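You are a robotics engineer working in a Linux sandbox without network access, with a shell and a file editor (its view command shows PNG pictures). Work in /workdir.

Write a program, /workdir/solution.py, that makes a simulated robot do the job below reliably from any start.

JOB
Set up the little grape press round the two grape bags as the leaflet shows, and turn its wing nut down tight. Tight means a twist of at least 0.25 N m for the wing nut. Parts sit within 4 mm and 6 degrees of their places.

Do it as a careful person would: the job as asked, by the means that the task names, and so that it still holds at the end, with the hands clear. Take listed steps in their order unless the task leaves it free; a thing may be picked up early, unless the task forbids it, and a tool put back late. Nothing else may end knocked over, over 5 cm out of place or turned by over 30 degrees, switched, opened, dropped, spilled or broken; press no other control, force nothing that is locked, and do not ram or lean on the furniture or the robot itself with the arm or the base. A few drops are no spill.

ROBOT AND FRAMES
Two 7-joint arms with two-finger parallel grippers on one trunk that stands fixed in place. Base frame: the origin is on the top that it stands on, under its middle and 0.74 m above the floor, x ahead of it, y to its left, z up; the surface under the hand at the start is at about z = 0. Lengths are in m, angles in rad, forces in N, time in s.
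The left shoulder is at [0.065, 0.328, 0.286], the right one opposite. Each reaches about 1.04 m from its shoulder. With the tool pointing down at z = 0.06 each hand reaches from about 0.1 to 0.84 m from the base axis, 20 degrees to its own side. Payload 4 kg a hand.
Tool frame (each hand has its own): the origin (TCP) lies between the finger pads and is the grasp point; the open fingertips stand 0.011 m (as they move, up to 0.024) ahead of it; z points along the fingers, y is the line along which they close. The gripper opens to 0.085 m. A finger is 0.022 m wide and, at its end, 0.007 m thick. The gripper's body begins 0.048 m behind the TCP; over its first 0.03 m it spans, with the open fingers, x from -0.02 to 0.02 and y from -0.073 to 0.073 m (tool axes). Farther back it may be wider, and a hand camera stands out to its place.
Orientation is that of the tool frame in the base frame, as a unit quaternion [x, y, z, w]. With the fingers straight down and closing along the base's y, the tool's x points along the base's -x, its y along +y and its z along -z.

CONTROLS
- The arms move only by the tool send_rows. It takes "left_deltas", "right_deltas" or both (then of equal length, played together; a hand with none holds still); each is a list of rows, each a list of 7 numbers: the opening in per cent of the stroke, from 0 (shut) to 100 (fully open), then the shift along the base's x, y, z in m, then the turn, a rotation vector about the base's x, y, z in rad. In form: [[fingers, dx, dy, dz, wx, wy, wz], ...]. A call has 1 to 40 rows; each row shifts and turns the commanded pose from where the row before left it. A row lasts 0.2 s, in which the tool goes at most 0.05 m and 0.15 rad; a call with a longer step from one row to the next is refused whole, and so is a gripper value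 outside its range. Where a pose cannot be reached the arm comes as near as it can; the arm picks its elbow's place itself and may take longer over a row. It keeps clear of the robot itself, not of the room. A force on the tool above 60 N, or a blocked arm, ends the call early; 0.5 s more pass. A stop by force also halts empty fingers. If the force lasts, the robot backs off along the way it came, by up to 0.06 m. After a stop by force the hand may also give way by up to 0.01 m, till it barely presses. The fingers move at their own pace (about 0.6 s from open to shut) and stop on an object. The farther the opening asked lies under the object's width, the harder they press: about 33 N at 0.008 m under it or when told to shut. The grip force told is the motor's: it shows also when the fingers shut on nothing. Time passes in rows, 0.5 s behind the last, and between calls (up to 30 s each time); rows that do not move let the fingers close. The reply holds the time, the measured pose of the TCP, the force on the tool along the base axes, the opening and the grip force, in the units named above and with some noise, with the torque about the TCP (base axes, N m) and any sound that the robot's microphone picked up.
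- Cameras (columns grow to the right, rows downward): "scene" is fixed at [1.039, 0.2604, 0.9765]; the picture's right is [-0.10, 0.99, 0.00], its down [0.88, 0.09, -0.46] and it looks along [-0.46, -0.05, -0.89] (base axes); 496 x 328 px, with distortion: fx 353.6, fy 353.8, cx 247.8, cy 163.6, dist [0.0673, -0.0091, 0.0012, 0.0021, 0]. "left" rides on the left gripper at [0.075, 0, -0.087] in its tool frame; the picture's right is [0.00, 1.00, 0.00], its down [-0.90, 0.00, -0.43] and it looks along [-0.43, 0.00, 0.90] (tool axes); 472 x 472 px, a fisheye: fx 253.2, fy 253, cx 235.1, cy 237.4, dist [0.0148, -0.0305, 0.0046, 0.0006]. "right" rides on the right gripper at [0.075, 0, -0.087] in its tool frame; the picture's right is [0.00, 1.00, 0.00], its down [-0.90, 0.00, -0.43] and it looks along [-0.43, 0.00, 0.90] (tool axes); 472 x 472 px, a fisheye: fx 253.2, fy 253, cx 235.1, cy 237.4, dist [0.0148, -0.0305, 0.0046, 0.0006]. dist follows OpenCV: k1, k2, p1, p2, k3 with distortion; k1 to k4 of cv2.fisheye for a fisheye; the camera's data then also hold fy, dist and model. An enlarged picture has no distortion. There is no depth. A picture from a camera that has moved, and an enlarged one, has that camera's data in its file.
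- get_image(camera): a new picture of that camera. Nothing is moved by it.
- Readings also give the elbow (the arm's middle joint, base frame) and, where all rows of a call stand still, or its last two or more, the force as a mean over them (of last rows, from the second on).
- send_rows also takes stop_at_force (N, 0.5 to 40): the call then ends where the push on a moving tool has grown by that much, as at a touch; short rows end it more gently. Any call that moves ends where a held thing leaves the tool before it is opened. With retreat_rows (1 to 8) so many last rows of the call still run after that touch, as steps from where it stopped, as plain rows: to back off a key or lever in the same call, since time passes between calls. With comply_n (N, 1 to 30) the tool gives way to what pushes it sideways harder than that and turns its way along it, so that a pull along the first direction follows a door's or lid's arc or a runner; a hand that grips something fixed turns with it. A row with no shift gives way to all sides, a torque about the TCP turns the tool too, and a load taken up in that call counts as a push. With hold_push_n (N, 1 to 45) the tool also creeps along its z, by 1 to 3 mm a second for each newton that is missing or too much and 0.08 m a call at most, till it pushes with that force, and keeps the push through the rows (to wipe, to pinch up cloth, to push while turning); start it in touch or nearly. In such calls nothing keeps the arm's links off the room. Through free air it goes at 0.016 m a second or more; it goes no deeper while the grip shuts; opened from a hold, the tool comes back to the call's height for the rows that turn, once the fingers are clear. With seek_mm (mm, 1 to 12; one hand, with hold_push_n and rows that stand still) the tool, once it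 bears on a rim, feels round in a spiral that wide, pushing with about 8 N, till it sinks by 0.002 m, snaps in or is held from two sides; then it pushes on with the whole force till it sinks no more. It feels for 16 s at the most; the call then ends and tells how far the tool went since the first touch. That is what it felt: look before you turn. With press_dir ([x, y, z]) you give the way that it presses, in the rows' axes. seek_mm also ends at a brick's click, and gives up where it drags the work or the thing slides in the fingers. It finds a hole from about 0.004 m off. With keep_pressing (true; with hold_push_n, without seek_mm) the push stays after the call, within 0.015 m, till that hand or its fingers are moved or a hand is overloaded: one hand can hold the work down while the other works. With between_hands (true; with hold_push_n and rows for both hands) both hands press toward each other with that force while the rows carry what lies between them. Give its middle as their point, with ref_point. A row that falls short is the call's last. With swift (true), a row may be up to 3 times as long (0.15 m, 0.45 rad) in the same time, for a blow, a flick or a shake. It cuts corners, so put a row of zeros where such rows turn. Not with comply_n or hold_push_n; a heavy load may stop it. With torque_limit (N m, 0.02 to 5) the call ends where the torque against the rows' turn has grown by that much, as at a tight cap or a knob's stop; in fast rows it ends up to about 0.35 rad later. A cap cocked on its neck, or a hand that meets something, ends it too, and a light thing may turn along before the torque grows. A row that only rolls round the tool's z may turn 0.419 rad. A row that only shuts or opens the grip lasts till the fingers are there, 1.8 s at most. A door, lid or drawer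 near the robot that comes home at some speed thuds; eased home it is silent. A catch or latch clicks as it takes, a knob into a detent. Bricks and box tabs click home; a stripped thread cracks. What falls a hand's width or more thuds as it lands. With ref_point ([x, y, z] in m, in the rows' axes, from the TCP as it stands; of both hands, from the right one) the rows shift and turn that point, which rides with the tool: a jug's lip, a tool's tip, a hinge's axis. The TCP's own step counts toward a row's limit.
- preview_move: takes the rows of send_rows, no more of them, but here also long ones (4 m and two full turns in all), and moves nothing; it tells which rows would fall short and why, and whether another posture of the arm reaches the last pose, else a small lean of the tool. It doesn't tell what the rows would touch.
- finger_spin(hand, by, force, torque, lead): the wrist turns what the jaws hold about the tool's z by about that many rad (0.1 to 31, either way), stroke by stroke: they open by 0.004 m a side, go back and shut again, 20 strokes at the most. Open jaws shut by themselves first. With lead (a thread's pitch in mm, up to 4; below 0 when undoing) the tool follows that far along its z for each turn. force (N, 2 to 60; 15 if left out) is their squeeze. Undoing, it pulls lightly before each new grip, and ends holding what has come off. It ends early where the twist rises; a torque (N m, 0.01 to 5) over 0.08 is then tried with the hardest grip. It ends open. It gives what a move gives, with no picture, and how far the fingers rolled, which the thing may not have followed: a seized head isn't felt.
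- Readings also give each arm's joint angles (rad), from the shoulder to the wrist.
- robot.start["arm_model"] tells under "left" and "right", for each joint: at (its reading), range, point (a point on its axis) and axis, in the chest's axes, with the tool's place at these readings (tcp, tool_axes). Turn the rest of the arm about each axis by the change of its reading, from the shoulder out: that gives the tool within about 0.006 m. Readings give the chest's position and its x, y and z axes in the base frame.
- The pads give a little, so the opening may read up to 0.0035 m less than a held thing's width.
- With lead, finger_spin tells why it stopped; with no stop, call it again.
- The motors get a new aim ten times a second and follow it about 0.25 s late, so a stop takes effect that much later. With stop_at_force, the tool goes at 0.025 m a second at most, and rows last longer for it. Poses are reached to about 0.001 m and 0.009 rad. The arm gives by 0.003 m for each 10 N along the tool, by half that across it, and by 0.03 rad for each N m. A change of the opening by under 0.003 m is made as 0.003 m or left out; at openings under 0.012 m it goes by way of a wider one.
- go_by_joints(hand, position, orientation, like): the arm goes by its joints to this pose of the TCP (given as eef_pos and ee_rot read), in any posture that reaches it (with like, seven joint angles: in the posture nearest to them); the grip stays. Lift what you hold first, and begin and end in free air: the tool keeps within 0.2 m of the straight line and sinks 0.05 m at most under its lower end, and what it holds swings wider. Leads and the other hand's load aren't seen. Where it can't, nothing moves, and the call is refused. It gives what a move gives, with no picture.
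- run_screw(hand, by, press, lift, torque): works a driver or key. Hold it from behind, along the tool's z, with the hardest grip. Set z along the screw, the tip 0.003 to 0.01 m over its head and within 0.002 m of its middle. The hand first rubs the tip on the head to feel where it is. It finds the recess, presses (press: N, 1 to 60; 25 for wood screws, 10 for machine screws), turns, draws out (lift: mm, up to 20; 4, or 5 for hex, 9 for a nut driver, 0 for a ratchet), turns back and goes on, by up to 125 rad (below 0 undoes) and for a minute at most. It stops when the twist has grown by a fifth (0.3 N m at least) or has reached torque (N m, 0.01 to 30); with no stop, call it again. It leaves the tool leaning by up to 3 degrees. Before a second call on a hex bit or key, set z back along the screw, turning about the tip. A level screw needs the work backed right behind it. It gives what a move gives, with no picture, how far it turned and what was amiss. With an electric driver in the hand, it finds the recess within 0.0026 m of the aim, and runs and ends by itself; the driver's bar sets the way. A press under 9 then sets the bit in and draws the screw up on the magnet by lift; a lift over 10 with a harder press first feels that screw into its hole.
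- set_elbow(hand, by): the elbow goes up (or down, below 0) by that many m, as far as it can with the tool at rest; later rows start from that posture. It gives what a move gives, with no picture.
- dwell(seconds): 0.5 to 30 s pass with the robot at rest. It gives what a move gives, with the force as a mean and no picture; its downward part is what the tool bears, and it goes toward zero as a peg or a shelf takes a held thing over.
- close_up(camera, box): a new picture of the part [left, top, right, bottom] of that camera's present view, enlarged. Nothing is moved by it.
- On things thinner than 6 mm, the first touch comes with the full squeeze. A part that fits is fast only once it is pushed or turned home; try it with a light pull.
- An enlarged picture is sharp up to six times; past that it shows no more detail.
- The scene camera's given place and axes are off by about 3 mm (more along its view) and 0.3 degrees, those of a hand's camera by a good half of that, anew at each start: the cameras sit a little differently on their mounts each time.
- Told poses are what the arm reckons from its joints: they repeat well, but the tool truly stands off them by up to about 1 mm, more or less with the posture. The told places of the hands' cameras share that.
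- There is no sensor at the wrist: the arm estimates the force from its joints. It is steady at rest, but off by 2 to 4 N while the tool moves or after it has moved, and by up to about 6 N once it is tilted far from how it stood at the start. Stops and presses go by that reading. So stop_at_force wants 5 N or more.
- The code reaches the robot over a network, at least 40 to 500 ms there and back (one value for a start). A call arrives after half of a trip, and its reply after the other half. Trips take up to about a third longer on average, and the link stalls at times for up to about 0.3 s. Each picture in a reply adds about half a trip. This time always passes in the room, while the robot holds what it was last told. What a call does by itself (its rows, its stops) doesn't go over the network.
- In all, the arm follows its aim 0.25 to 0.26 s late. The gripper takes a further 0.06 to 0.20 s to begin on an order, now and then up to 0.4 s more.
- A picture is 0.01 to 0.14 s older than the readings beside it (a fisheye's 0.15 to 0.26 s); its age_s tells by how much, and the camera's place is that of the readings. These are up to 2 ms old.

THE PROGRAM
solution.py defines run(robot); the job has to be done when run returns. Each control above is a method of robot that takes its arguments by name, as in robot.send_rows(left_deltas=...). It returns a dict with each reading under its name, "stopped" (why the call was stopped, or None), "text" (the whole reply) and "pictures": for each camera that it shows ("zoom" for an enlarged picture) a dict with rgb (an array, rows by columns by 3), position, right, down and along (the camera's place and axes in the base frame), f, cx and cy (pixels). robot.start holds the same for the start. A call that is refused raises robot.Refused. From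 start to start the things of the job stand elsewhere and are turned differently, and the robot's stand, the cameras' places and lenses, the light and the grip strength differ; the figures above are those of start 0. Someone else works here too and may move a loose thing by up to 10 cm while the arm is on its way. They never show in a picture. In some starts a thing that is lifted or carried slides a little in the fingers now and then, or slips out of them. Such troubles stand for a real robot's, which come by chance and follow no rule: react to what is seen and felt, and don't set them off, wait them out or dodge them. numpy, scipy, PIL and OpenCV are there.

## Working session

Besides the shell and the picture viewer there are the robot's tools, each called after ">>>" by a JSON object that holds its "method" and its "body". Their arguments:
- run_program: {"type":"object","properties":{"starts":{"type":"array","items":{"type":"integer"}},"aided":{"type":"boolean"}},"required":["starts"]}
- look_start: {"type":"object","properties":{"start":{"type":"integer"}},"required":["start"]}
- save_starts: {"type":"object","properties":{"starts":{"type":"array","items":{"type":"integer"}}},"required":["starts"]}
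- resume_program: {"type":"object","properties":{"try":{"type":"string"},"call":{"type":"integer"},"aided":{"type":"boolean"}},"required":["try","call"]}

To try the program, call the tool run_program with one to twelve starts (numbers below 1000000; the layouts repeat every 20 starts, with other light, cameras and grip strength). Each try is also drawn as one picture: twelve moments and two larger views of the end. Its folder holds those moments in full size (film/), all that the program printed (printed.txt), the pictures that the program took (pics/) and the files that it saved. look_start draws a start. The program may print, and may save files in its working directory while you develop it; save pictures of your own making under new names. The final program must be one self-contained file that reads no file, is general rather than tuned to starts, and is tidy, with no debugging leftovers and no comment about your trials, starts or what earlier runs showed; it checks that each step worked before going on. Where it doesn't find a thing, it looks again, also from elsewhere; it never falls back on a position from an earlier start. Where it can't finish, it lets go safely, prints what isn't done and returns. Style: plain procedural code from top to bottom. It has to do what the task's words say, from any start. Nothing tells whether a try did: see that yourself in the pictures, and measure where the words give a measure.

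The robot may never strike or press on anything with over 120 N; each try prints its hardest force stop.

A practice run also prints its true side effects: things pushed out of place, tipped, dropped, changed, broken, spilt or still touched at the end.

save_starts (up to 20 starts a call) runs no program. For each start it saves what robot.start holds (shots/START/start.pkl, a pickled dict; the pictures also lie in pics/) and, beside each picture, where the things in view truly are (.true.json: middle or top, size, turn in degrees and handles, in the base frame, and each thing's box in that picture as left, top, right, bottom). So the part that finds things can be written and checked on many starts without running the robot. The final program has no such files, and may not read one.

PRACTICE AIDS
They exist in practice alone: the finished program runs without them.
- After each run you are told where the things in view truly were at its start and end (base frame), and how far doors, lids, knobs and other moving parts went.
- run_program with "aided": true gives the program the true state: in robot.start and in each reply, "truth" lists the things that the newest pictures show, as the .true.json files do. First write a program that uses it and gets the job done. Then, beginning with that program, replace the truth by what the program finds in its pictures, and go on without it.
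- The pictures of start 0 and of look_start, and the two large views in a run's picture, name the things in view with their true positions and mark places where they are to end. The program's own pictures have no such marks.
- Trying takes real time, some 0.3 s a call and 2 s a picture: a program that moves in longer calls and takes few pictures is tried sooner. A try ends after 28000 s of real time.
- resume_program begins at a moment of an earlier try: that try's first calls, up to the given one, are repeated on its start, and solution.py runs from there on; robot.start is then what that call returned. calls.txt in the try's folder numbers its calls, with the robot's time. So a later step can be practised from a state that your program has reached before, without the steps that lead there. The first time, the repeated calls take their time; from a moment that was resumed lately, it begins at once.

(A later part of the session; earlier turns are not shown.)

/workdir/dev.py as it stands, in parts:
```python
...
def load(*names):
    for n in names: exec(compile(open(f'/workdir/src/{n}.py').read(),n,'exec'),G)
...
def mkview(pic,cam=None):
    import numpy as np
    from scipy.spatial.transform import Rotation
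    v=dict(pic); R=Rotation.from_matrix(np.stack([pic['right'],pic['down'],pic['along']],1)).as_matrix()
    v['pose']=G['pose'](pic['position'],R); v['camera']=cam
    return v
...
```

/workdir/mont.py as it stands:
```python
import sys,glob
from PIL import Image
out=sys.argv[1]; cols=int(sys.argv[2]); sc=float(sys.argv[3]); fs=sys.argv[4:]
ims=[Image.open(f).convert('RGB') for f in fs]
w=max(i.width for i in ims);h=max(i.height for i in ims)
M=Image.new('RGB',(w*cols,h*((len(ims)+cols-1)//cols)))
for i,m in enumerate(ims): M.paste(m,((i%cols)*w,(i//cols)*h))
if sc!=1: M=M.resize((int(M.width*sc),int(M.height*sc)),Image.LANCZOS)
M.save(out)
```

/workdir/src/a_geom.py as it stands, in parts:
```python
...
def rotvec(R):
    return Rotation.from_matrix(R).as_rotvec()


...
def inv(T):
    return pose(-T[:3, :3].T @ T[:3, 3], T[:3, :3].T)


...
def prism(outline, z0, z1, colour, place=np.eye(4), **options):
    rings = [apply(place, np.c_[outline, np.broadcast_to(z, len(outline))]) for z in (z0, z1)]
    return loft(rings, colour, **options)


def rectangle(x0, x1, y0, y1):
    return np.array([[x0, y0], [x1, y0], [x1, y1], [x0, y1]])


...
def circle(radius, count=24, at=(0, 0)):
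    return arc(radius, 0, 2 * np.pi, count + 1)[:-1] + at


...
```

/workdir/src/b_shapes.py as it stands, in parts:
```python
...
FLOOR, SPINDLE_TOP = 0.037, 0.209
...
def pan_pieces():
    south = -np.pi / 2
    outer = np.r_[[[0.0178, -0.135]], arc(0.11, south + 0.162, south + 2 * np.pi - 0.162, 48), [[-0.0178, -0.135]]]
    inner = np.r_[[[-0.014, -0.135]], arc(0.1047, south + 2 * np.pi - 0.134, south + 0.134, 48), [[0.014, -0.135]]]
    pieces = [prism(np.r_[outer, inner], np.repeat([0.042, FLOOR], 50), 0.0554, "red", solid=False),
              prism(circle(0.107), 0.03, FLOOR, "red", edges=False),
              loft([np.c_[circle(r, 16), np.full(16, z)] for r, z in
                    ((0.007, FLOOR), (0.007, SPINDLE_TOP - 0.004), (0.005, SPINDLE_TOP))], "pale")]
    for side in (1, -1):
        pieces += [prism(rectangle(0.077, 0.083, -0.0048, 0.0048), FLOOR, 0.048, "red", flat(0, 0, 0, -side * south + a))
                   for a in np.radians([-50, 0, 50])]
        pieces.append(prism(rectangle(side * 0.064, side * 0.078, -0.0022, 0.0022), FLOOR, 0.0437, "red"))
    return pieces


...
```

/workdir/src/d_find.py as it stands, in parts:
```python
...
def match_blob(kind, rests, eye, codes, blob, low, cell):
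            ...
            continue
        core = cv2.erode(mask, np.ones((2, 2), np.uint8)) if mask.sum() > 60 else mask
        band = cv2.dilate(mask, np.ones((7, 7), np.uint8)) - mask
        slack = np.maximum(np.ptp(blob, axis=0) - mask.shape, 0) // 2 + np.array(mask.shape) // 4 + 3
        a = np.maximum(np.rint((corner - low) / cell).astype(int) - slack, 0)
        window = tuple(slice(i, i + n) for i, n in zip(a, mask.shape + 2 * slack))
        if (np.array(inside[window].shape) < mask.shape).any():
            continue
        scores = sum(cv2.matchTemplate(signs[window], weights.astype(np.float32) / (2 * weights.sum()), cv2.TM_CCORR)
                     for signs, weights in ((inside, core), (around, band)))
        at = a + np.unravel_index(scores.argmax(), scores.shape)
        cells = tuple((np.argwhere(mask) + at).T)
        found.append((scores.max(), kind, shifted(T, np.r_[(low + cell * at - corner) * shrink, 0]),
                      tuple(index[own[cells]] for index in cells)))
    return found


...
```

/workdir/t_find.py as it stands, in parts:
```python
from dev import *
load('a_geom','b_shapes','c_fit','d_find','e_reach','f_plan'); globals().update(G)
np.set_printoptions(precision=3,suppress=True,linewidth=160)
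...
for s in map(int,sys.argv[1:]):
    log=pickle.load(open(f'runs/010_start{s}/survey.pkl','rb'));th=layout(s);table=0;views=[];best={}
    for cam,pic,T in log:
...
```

View /workdir/v/a.png

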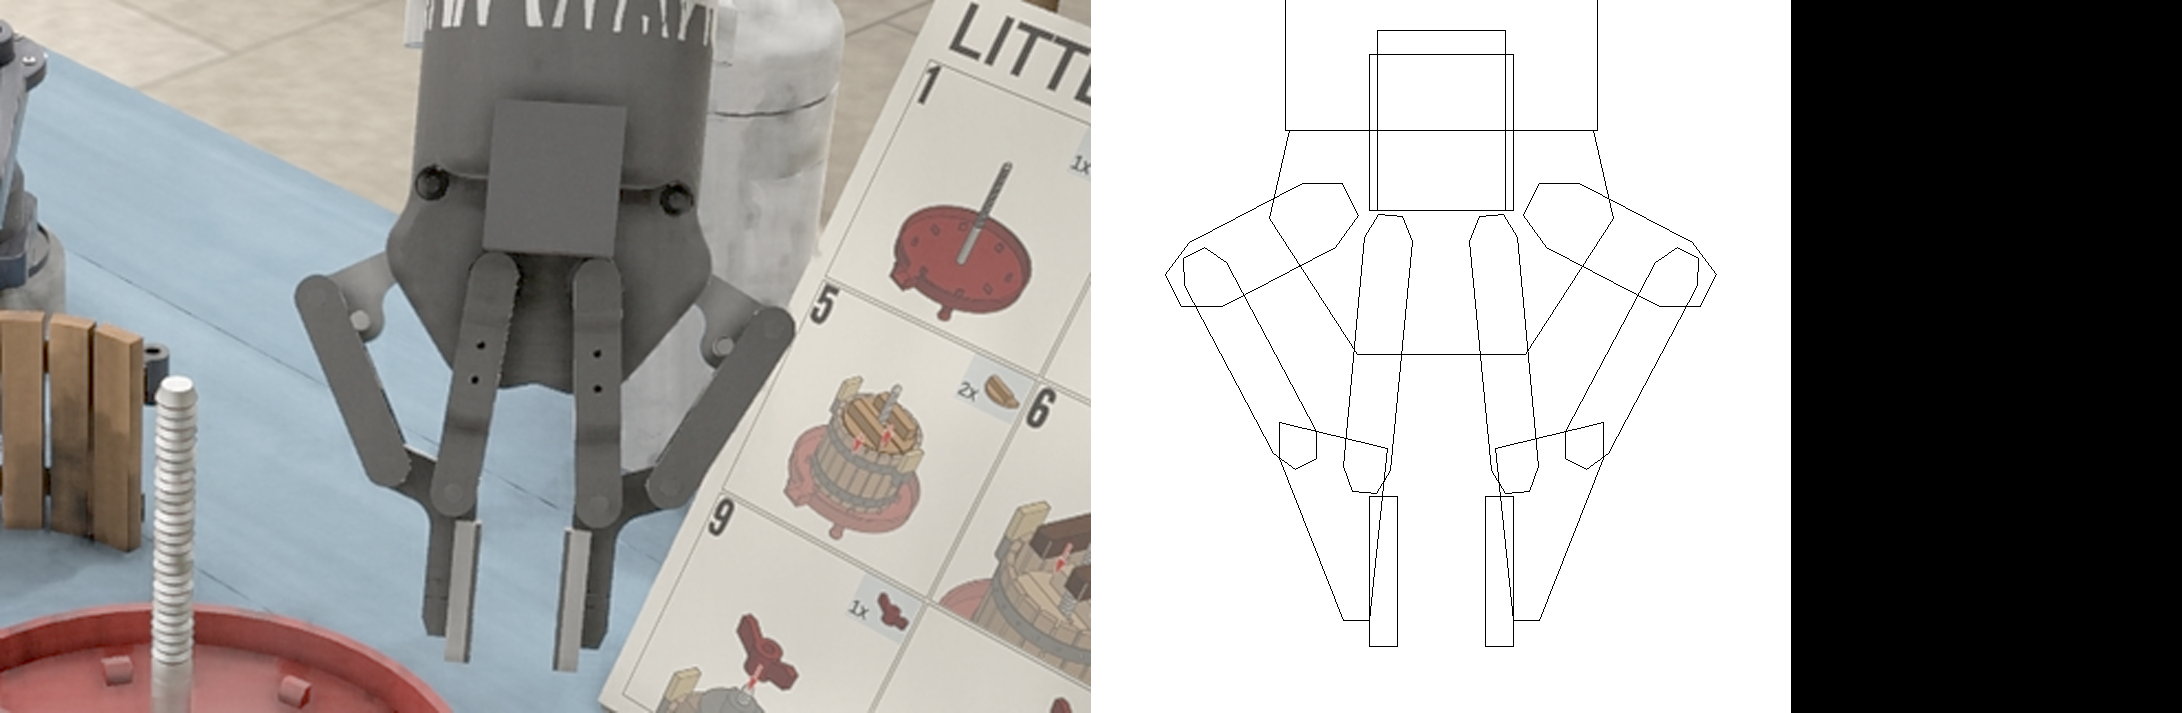

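```bash
cd /workdir && sed -i 's/weights.astype(np.float32) \/ (2 \* weights.sum())/np.float32(weights \/ weights.sum() \/ 2)/' src/d_find.py && python t_find.py 10 2
```

```text
10 scene 2.2s 17 ['plate 0.82 [-0.061 -0.249] e18 a0', 'staple 0.73 [ 0.574 -0.038] e13 a15', 'staple 0.71 [ 0.517 -0.092] e7 a15', 'pan 0.70 [0.416 0.078] e20 a132', 'staple 0.49 [ 0.267 -0.191] e275 a4']
10 left 0.5s 2 []
10 left 1.2s 5 []
10 left 1.9s 15 ['pan 0.87 [0.437 0.072] e6 a24', 'staple 0.44 [ 0.267 -0.185] e273 a4', 'block 0.43 [ 0.308 -0.293] e44 a4']
10 left 1.7s 12 ['pan 0.89 [0.411 0.085] e28 a173', 'block 0.59 [ 0.515 -0.068] e173 a3', 'staple 0.42 [ 0.252 -0.178] e285 a35']
10 right 0.5s 3 []
10 right 1.5s 13 ['pan 0.81 [0.42  0.068] e12 a71', 'staple 0.74 [ 0.521 -0.083] e3 a15', 'board 0.58 [0.532 0.281] e285 a153', 'staple 0.42 [ 0.264 -0.192] e279 a24']
10 right 1.3s 10 ['pan 0.68 [0.415 0.066] e17 a83']
pan() hal(0.84, 3, 4) sta(0.83, 3, 5) bag(0.95, 1, 4) boa(0.87, 3, 5) blo(0.89, 2, 3) blo(0.85, 4, 4) hal(0.87, 3, 3) sta(0.85, 4, 5) bag(0.95, 3, 3) boa(0.91, 5, 3) blo(0.89, 3, 4) blo(0.9, 4, 3) pla(0.85, 4, 0) nut(0.83, 4, 5) lea() hol(0.84, 3, 5)
leaflet 4.334090909090909 [0.391 0.525] 44.10388699311039 1.3948211669921875 [(array([0.396, 0.518]), np.float64(42.0))]
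2 scene 2.0s 15 ['plate 0.91 [ 0.127 -0.138] e15 a0', 'pan 0.64 [0.292 0.296] e13 a47']
2 left 1.0s 8 ['block 0.50 [0.159 0.574] e358 a76', 'staple 0.48 [0.475 0.384] e42 a9', 'block 0.40 [0.492 0.371] e72 a30']
2 left 1.3s 8 []
2 left 1.3s 10 ['pan 0.66 [0.303 0.286] e6 a36']
2 left 1.3s 11 ['pan 0.82 [0.302 0.282] e11 a61']
2 right 0.3s 1 []
2 right 1.3s 8 ['block 0.56 [0.494 0.27 ] e172 a19', 'block 0.47 [0.461 0.266] e181 a30']
2 right 1.1s 7 ['block 0.77 [0.063 0.158] e370 a67']
pan() hal(0.75, 8, 9) sta(0.86, 2, 0) bag(0.95, 5, 5) boa(0.91, 1, 1) blo(0.85, 1, 3) blo(0.88, 1, 4) hal() sta(0.84, 4, 0) bag(0.94, 4, 4) boa(0.89, 4, 4) blo(0.85, 3, 0) blo(0.81, 4, 4) pla(0.93, 2, 0) nut(0.79, 3, 1) hol(0.9, 4, 0)
leaflet 3.0230519480519473 [-0.003  0.657] 89.31245064584301 1.3314564228057861 []
```

View /workdir/v/a.png

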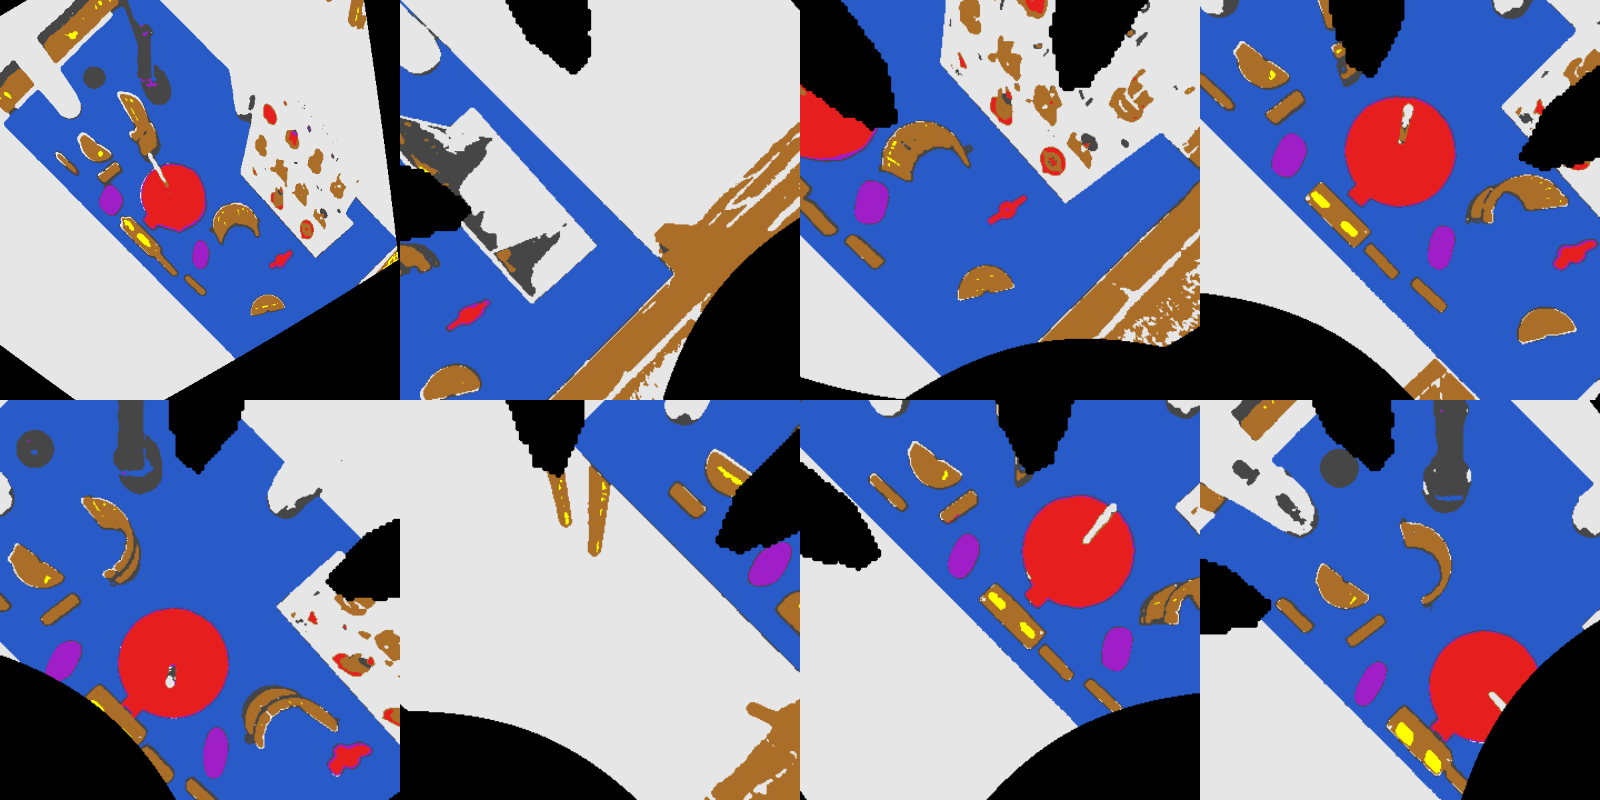

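```bash
cd /workdir && ls runs/010_start2/pics/*.png | head -20; python mont.py v/b.png 4 0.9 $(ls runs/010_start2/pics/*.png | tail -8)
```

```text
runs/010_start2/pics/000_left.png
runs/010_start2/pics/000_right.png
runs/010_start2/pics/000_scene.png
runs/010_start2/pics/007_scene.png
runs/010_start2/pics/009_left.png
runs/010_start2/pics/012_left.png
runs/010_start2/pics/014_left.png
runs/010_start2/pics/017_left.png
runs/010_start2/pics/021_right.png
runs/010_start2/pics/024_right.png
runs/010_start2/pics/026_right.png
```

View /workdir/v/b.png

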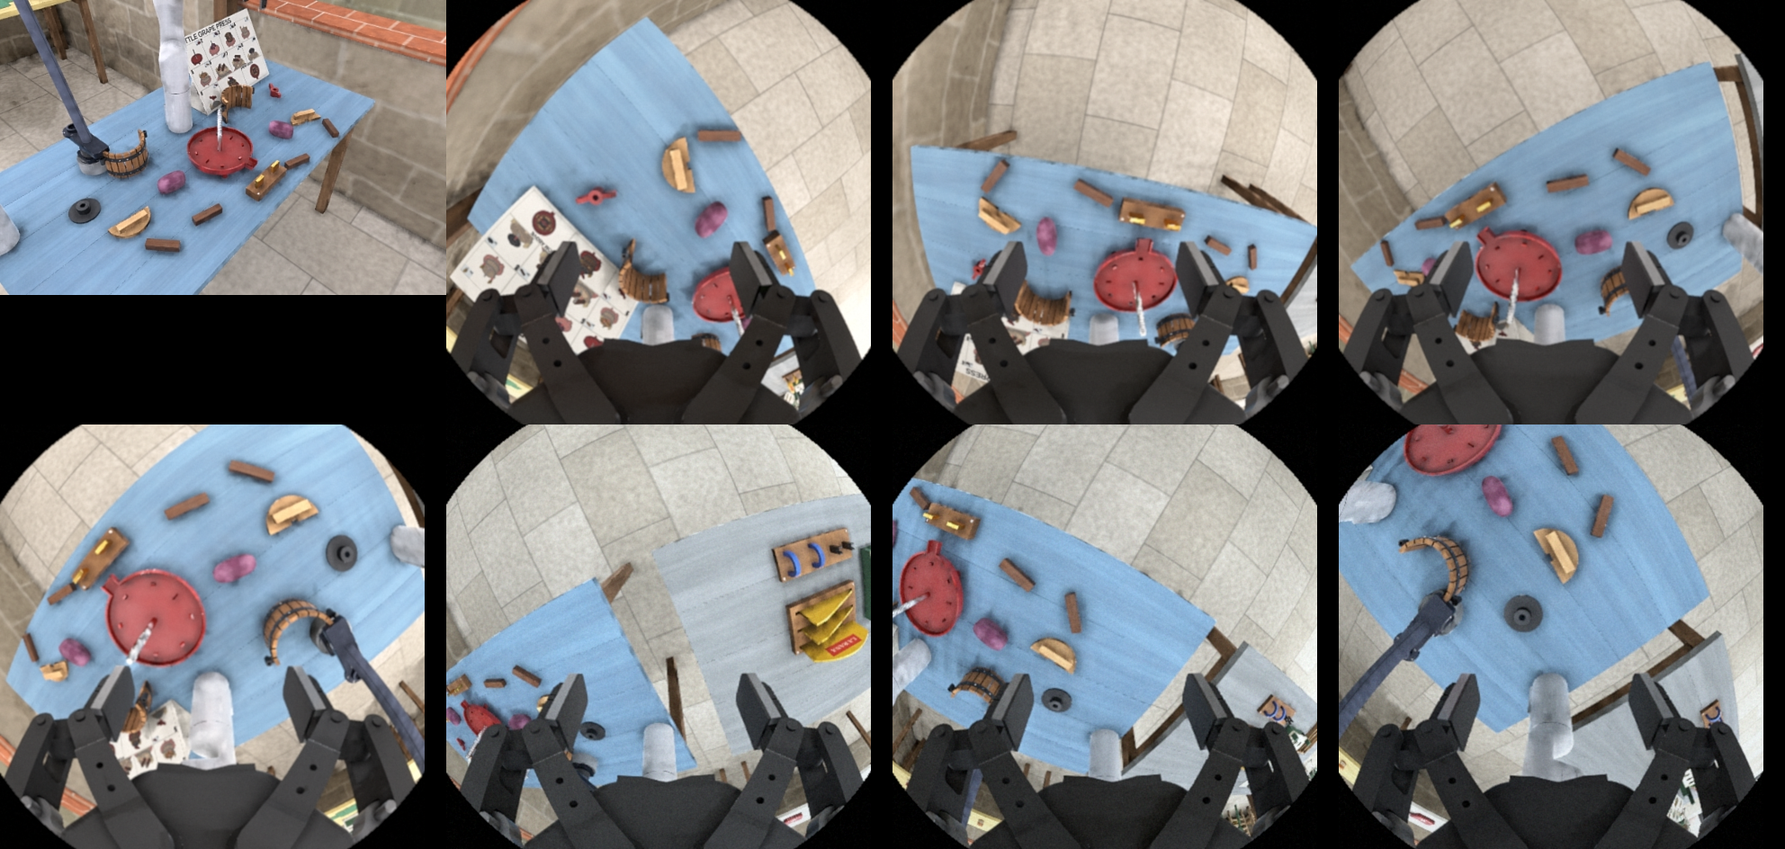

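```bash
cd /workdir && python - <<'E'
s=open('/workdir/src/b_shapes.py').read()
s=s.replace('''              prism(circle(0.107), 0.03, FLOOR, "red", edges=False),
''','''              prism(circle(0.107), 0.03, FLOOR, "red", edges=False),
              prism(rectangle(-0.016, 0.016, -0.134, -0.1), 0.03, FLOOR, "red", edges=False),
''')
open('/workdir/src/b_shapes.py','w').write(s)
from dev import *
load('a_geom','b_shapes'); globals().update(G)
np.set_printoptions(precision=2,suppress=True,linewidth=160)
for s in (2,6):
  for cam,pic,T in pickle.load(open(f'runs/010_start{s}/survey.pkl','rb'))[1:]:
    M=inv(T)@mkview(pic)['pose'];print(cam,M[:3,3]*1000,np.degrees(rotvec(M[:3,:3])))
E
python t_find.py 10 2 6 > /tmp/a.txt & python t_find.py 7 16 5 > /tmp/b.txt; wait; cat /tmp/a.txt /tmp/b.txt | grep -v '\[\]$' | cut -c1-330
```

```text
left [ 74.61  -0.2  -87.27] [-19.98 -20.04  88.4 ]
left [ 74.95  -0.12 -87.04] [-20.03 -20.    88.33]
left [ 75.07   0.24 -86.89] [-19.96 -20.02  88.42]
left [ 75.5    0.25 -86.66] [-20.03 -20.01  88.34]
right [ 74.6   -0.17 -86.89] [-20.05 -20.05  88.4 ]
right [ 75.53  -0.22 -86.93] [-20.06 -20.06  88.41]
right [ 76.25  -0.44 -86.69] [-20.06 -20.12  88.26]
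left [ 74.38  -0.7  -86.93] [-19.95 -19.95  88.42]
left [ 74.52  -0.29 -87.05] [-19.94 -19.98  88.39]
left [ 74.59  -0.03 -87.08] [-19.96 -19.99  88.34]
left [ 74.38   0.17 -87.06] [-20.04 -19.98  88.39]
right [ 75.47  -0.69 -86.59] [-19.87 -19.94  88.44]
right [ 75.68  -0.46 -86.6 ] [-19.96 -19.98  88.38]
right [ 76.14  -0.08 -86.59] [-20.01 -19.98  88.39]
10 scene 2.5s 17 ['plate 0.82 [-0.061 -0.249] e18 a0', 'staple 0.73 [ 0.574 -0.038] e13 a15', 'staple 0.71 [ 0.517 -0.092] e7 a15', 'staple 0.49 [ 0.267 -0.191] e275 a4']
10 left 2.1s 15 ['staple 0.44 [ 0.267 -0.185] e273 a4', 'block 0.43 [ 0.308 -0.293] e44 a4']
10 left 2.0s 12 ['block 0.59 [ 0.515 -0.068] e173 a3', 'staple 0.42 [ 0.252 -0.178] e285 a35']
10 right 1.6s 13 ['staple 0.74 [ 0.521 -0.083] e3 a15', 'board 0.58 [0.532 0.281] e285 a153', 'staple 0.42 [ 0.264 -0.192] e279 a24']
pan(0.91, 3, 1) hal(0.84, 3, 4) sta(0.83, 3, 5) bag(0.95, 1, 4) boa(0.87, 3, 5) blo(0.89, 2, 3) blo(0.85, 4, 4) hal(0.87, 3, 3) sta(0.85, 4, 5) bag(0.95, 3, 3) boa(0.91, 5, 3) blo(0.89, 3, 4) blo(0.9, 4, 3) pla(0.85, 4, 0) nut(0.83, 4, 5) lea() hol(0.84, 3, 5)
leaflet 4.334090909090909 [0.391 0.525] 44.10388699311039 1.8686890602111816 [(array([0.396, 0.518]), np.float64(42.0))]
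2 scene 2.1s 15 ['plate 0.91 [ 0.127 -0.138] e15 a0', 'pan 0.66 [0.275 0.291] e30 a149']
2 left 1.1s 8 ['block 0.50 [0.159 0.574] e358 a76', 'staple 0.48 [0.475 0.384] e42 a9', 'block 0.40 [0.492 0.371] e72 a30']
2 left 1.4s 10 ['pan 0.66 [0.289 0.298] e17 a113']
2 right 1.4s 8 ['block 0.56 [0.494 0.27 ] e172 a19', 'block 0.47 [0.461 0.266] e181 a30']
2 right 1.2s 7 ['block 0.77 [0.063 0.158] e370 a67']
pan(0.84, 5, 1) hal(0.75, 8, 9) sta(0.86, 2, 0) bag(0.95, 5, 5) boa(0.91, 1, 1) blo(0.85, 1, 3) blo(0.88, 1, 4) hal() sta(0.84, 4, 0) bag(0.94, 4, 4) boa(0.89, 4, 4) blo(0.85, 3, 0) blo(0.81, 4, 4) pla(0.93, 2, 0) nut(0.79, 3, 1) hol(0.9, 4, 0)
6 scene 2.7s 18 ['pan 0.73 [0.36  0.263] e26 a136', 'block 0.72 [0.61  0.621] e15 a4', 'half 0.69 [0.313 0.641] e17 a0', 'nut 0.67 [0.386 0.802] e16 a2', 'staple 0.50 [ 0.484 -0.08 ] e351 a29', 'bag 0.47 [0.386 0.799] e281 a63']
6 left 1.6s 7 ['block 0.41 [0.582 0.358] e123 a41']
6 left 1.7s 13 ['block 0.70 [0.247 0.755] e390 a55', 'block 0.42 [0.332 0.674] e289 a26']
6 left 1.4s 11 ['pan 0.72 [0.351 0.277] e16 a68', 'block 0.48 [0.561 0.451] e37 a2']
6 left 1.5s 12 ['bag 0.54 [0.402 0.49 ] e33 a16']
6 right 1.5s 8 ['board 0.57 [0.581 0.28 ] e350 a172']
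pan(0.89, 5, 2) hal(0.83, 6, 3) sta(0.86, 10, 0) bag(0.96, 6, 2) boa(0.91, 3, 3) blo(0.9, 4, 0) blo(0.88, 4, 5) hal(0.86, 0, 0) sta(0.86, 11, 0) bag(0.94, 3, 3) boa(0.91, 2, 1) blo(0.9, 2, 2) blo(0.83, 5, 4) pla(0.94, 6, 0) nut(0.84, 2, 2) lea() hol(0.92, 9, 0)
leaflet 3.6068181818181824 [0.073 0.621] 93.20856365273261 2.4394466876983643 [(array([0.073, 0.629]), np.float64(92.0))]
7 scene 2.7s 21 ['staple 0.64 [0.596 0.012] e271 a40', 'block 0.58 [0.155 0.589] e131 a80', 'staple 0.48 [ 0.391 -0.053] e323 a59', 'staple 0.48 [0.17  0.471] e336 a70', 'staple 0.43 [ 0.155 -0.033] e436 a40']
7 left 1.5s 9 ['pan 0.69 [0.241 0.296] e18 a121', 'block 0.53 [0.198 0.086] e150 a29']
7 right 1.5s 7 ['board 0.57 [0.479 0.277] e373 a14', 'board 0.54 [0.18  0.082] e232 a11']
pan(0.77, 4, 2) hal(0.87, 3, 3) sta(0.84, 3, 0) bag(0.95, 1, 4) boa(0.91, 2, 2) blo(0.86, 3, 4) blo(0.91, 2, 0) hal(0.72, 4, 3) sta(0.85, 2, 0) bag(0.94, 2, 1) boa(0.86, 3, 5) blo(0.83, 3, 2) blo(0.78, 3, 0) pla(0.93, 2, 0) nut(0.81, 6, 3) hol(0.87, 3, 0)
16 scene 3.0s 25 ['pan 0.64 [ 0.394 -0.088] e16 a57', 'staple 0.62 [0.206 0.622] e776 a70', 'staple 0.60 [ 0.684 -0.309] e196 a0', 'staple 0.56 [0.32  0.602] e709 a49', 'staple 0.53 [0.333 0.054] e271 a19', 'staple 0.51 [0.098 0.598] e814 a70', 'staple 0.50 [0.293 0.596] e714 a80', 'staple 0.49 [0.166 0.603] e780 a80', 'staple 0
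16 left 1.5s 12 ['board 0.46 [ 0.248 -0.303] e249 a111']
16 left 1.2s 7 ['pan 0.78 [ 0.391 -0.1  ] e18 a105']
16 right 1.4s 9 ['block 0.50 [ 0.568 -0.149] e241 a69', 'staple 0.48 [ 0.575 -0.151] e10 a80', 'block 0.47 [ 0.598 -0.15 ] e240 a79']
16 right 1.5s 12 ['pan 0.88 [ 0.404 -0.099] e6 a38', 'board 0.59 [ 0.252 -0.315] e240 a111', 'staple 0.41 [ 0.451 -0.362] e255 a19', 'plate 0.41 [ 0.247 -0.307] e210 a0']
pan(0.82, 5, 3) hal(0.82, 6, 5) sta(0.82, 6, 0) bag(0.96, 5, 0) boa(0.91, 4, 1) blo(0.88, 3, 1) blo(0.91, 4, 1) hal(0.74, 3, 4) sta(0.82, 4, 10) bag(0.96, 2, 1) boa(0.9, 1, 1) blo(0.89, 1, 1) blo(0.85, 2, 1) pla(0.94, 4, 0) nut(0.85, 2, 1) lea() hol(0.91, 2, 0)
leaflet 6.302272727272728 [0.161 0.057] 90.0 2.6083340644836426 [(array([0.157, 0.051]), np.float64(91.0))]
5 scene 3.0s 25 ['staple 0.63 [ 0.683 -0.094] e121 a4', 'staple 0.58 [ 0.602 -0.158] e107 a15', 'staple 0.57 [0.489 0.302] e341 a65', 'staple 0.54 [0.471 0.325] e368 a45', 'half 0.52 [0.249 0.063] e80 a176', 'staple 0.51 [ 0.642 -0.124] e115 a15', 'staple 0.48 [0.798 0.338] e424 a4', 'holder 0.48 [ 0.532 -0.221] e166 a4', 'stapl
5 left 0.7s 3 ['board 0.56 [0.559 0.394] e213 a121']
5 left 2.0s 15 ['staple 0.44 [ 0.37 -0.15] e165 a85', 'block 0.41 [0.213 0.05 ] e128 a24']
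5 left 1.9s 10 ['block 0.64 [ 0.518 -0.072] e60 a8']
5 right 1.8s 12 ['staple 0.80 [ 0.576 -0.026] e5 a15', 'staple 0.76 [ 0.517 -0.086] e4 a15', 'board 0.54 [0.178 0.079] e324 a17', 'staple 0.43 [ 0.392 -0.184] e162 a85', 'staple 0.40 [ 0.355 -0.157] e181 a55']
pan(0.94, 4, 0) hal(0.8, 3, 3) sta(0.83, 4, 5) bag(0.94, 4, 4) boa(0.91, 1, 3) blo(0.86, 3, 5) blo(0.91, 2, 2) hal(0.87, 5, 2) sta(0.87, 7, 5) bag(0.95, 7, 6) boa(0.91, 2, 1) blo(0.9, 3, 2) blo(0.83, 7, 5) pla(0.91, 4, 0) nut(0.85, 2, 1) lea() hol(0.84, 3, 5)
leaflet 4.840909090909091 [0.377 0.52 ] 48.687549354156985 1.8995790481567383 [(array([0.375, 0.518]), np.float64(49.00000000000001))]
```

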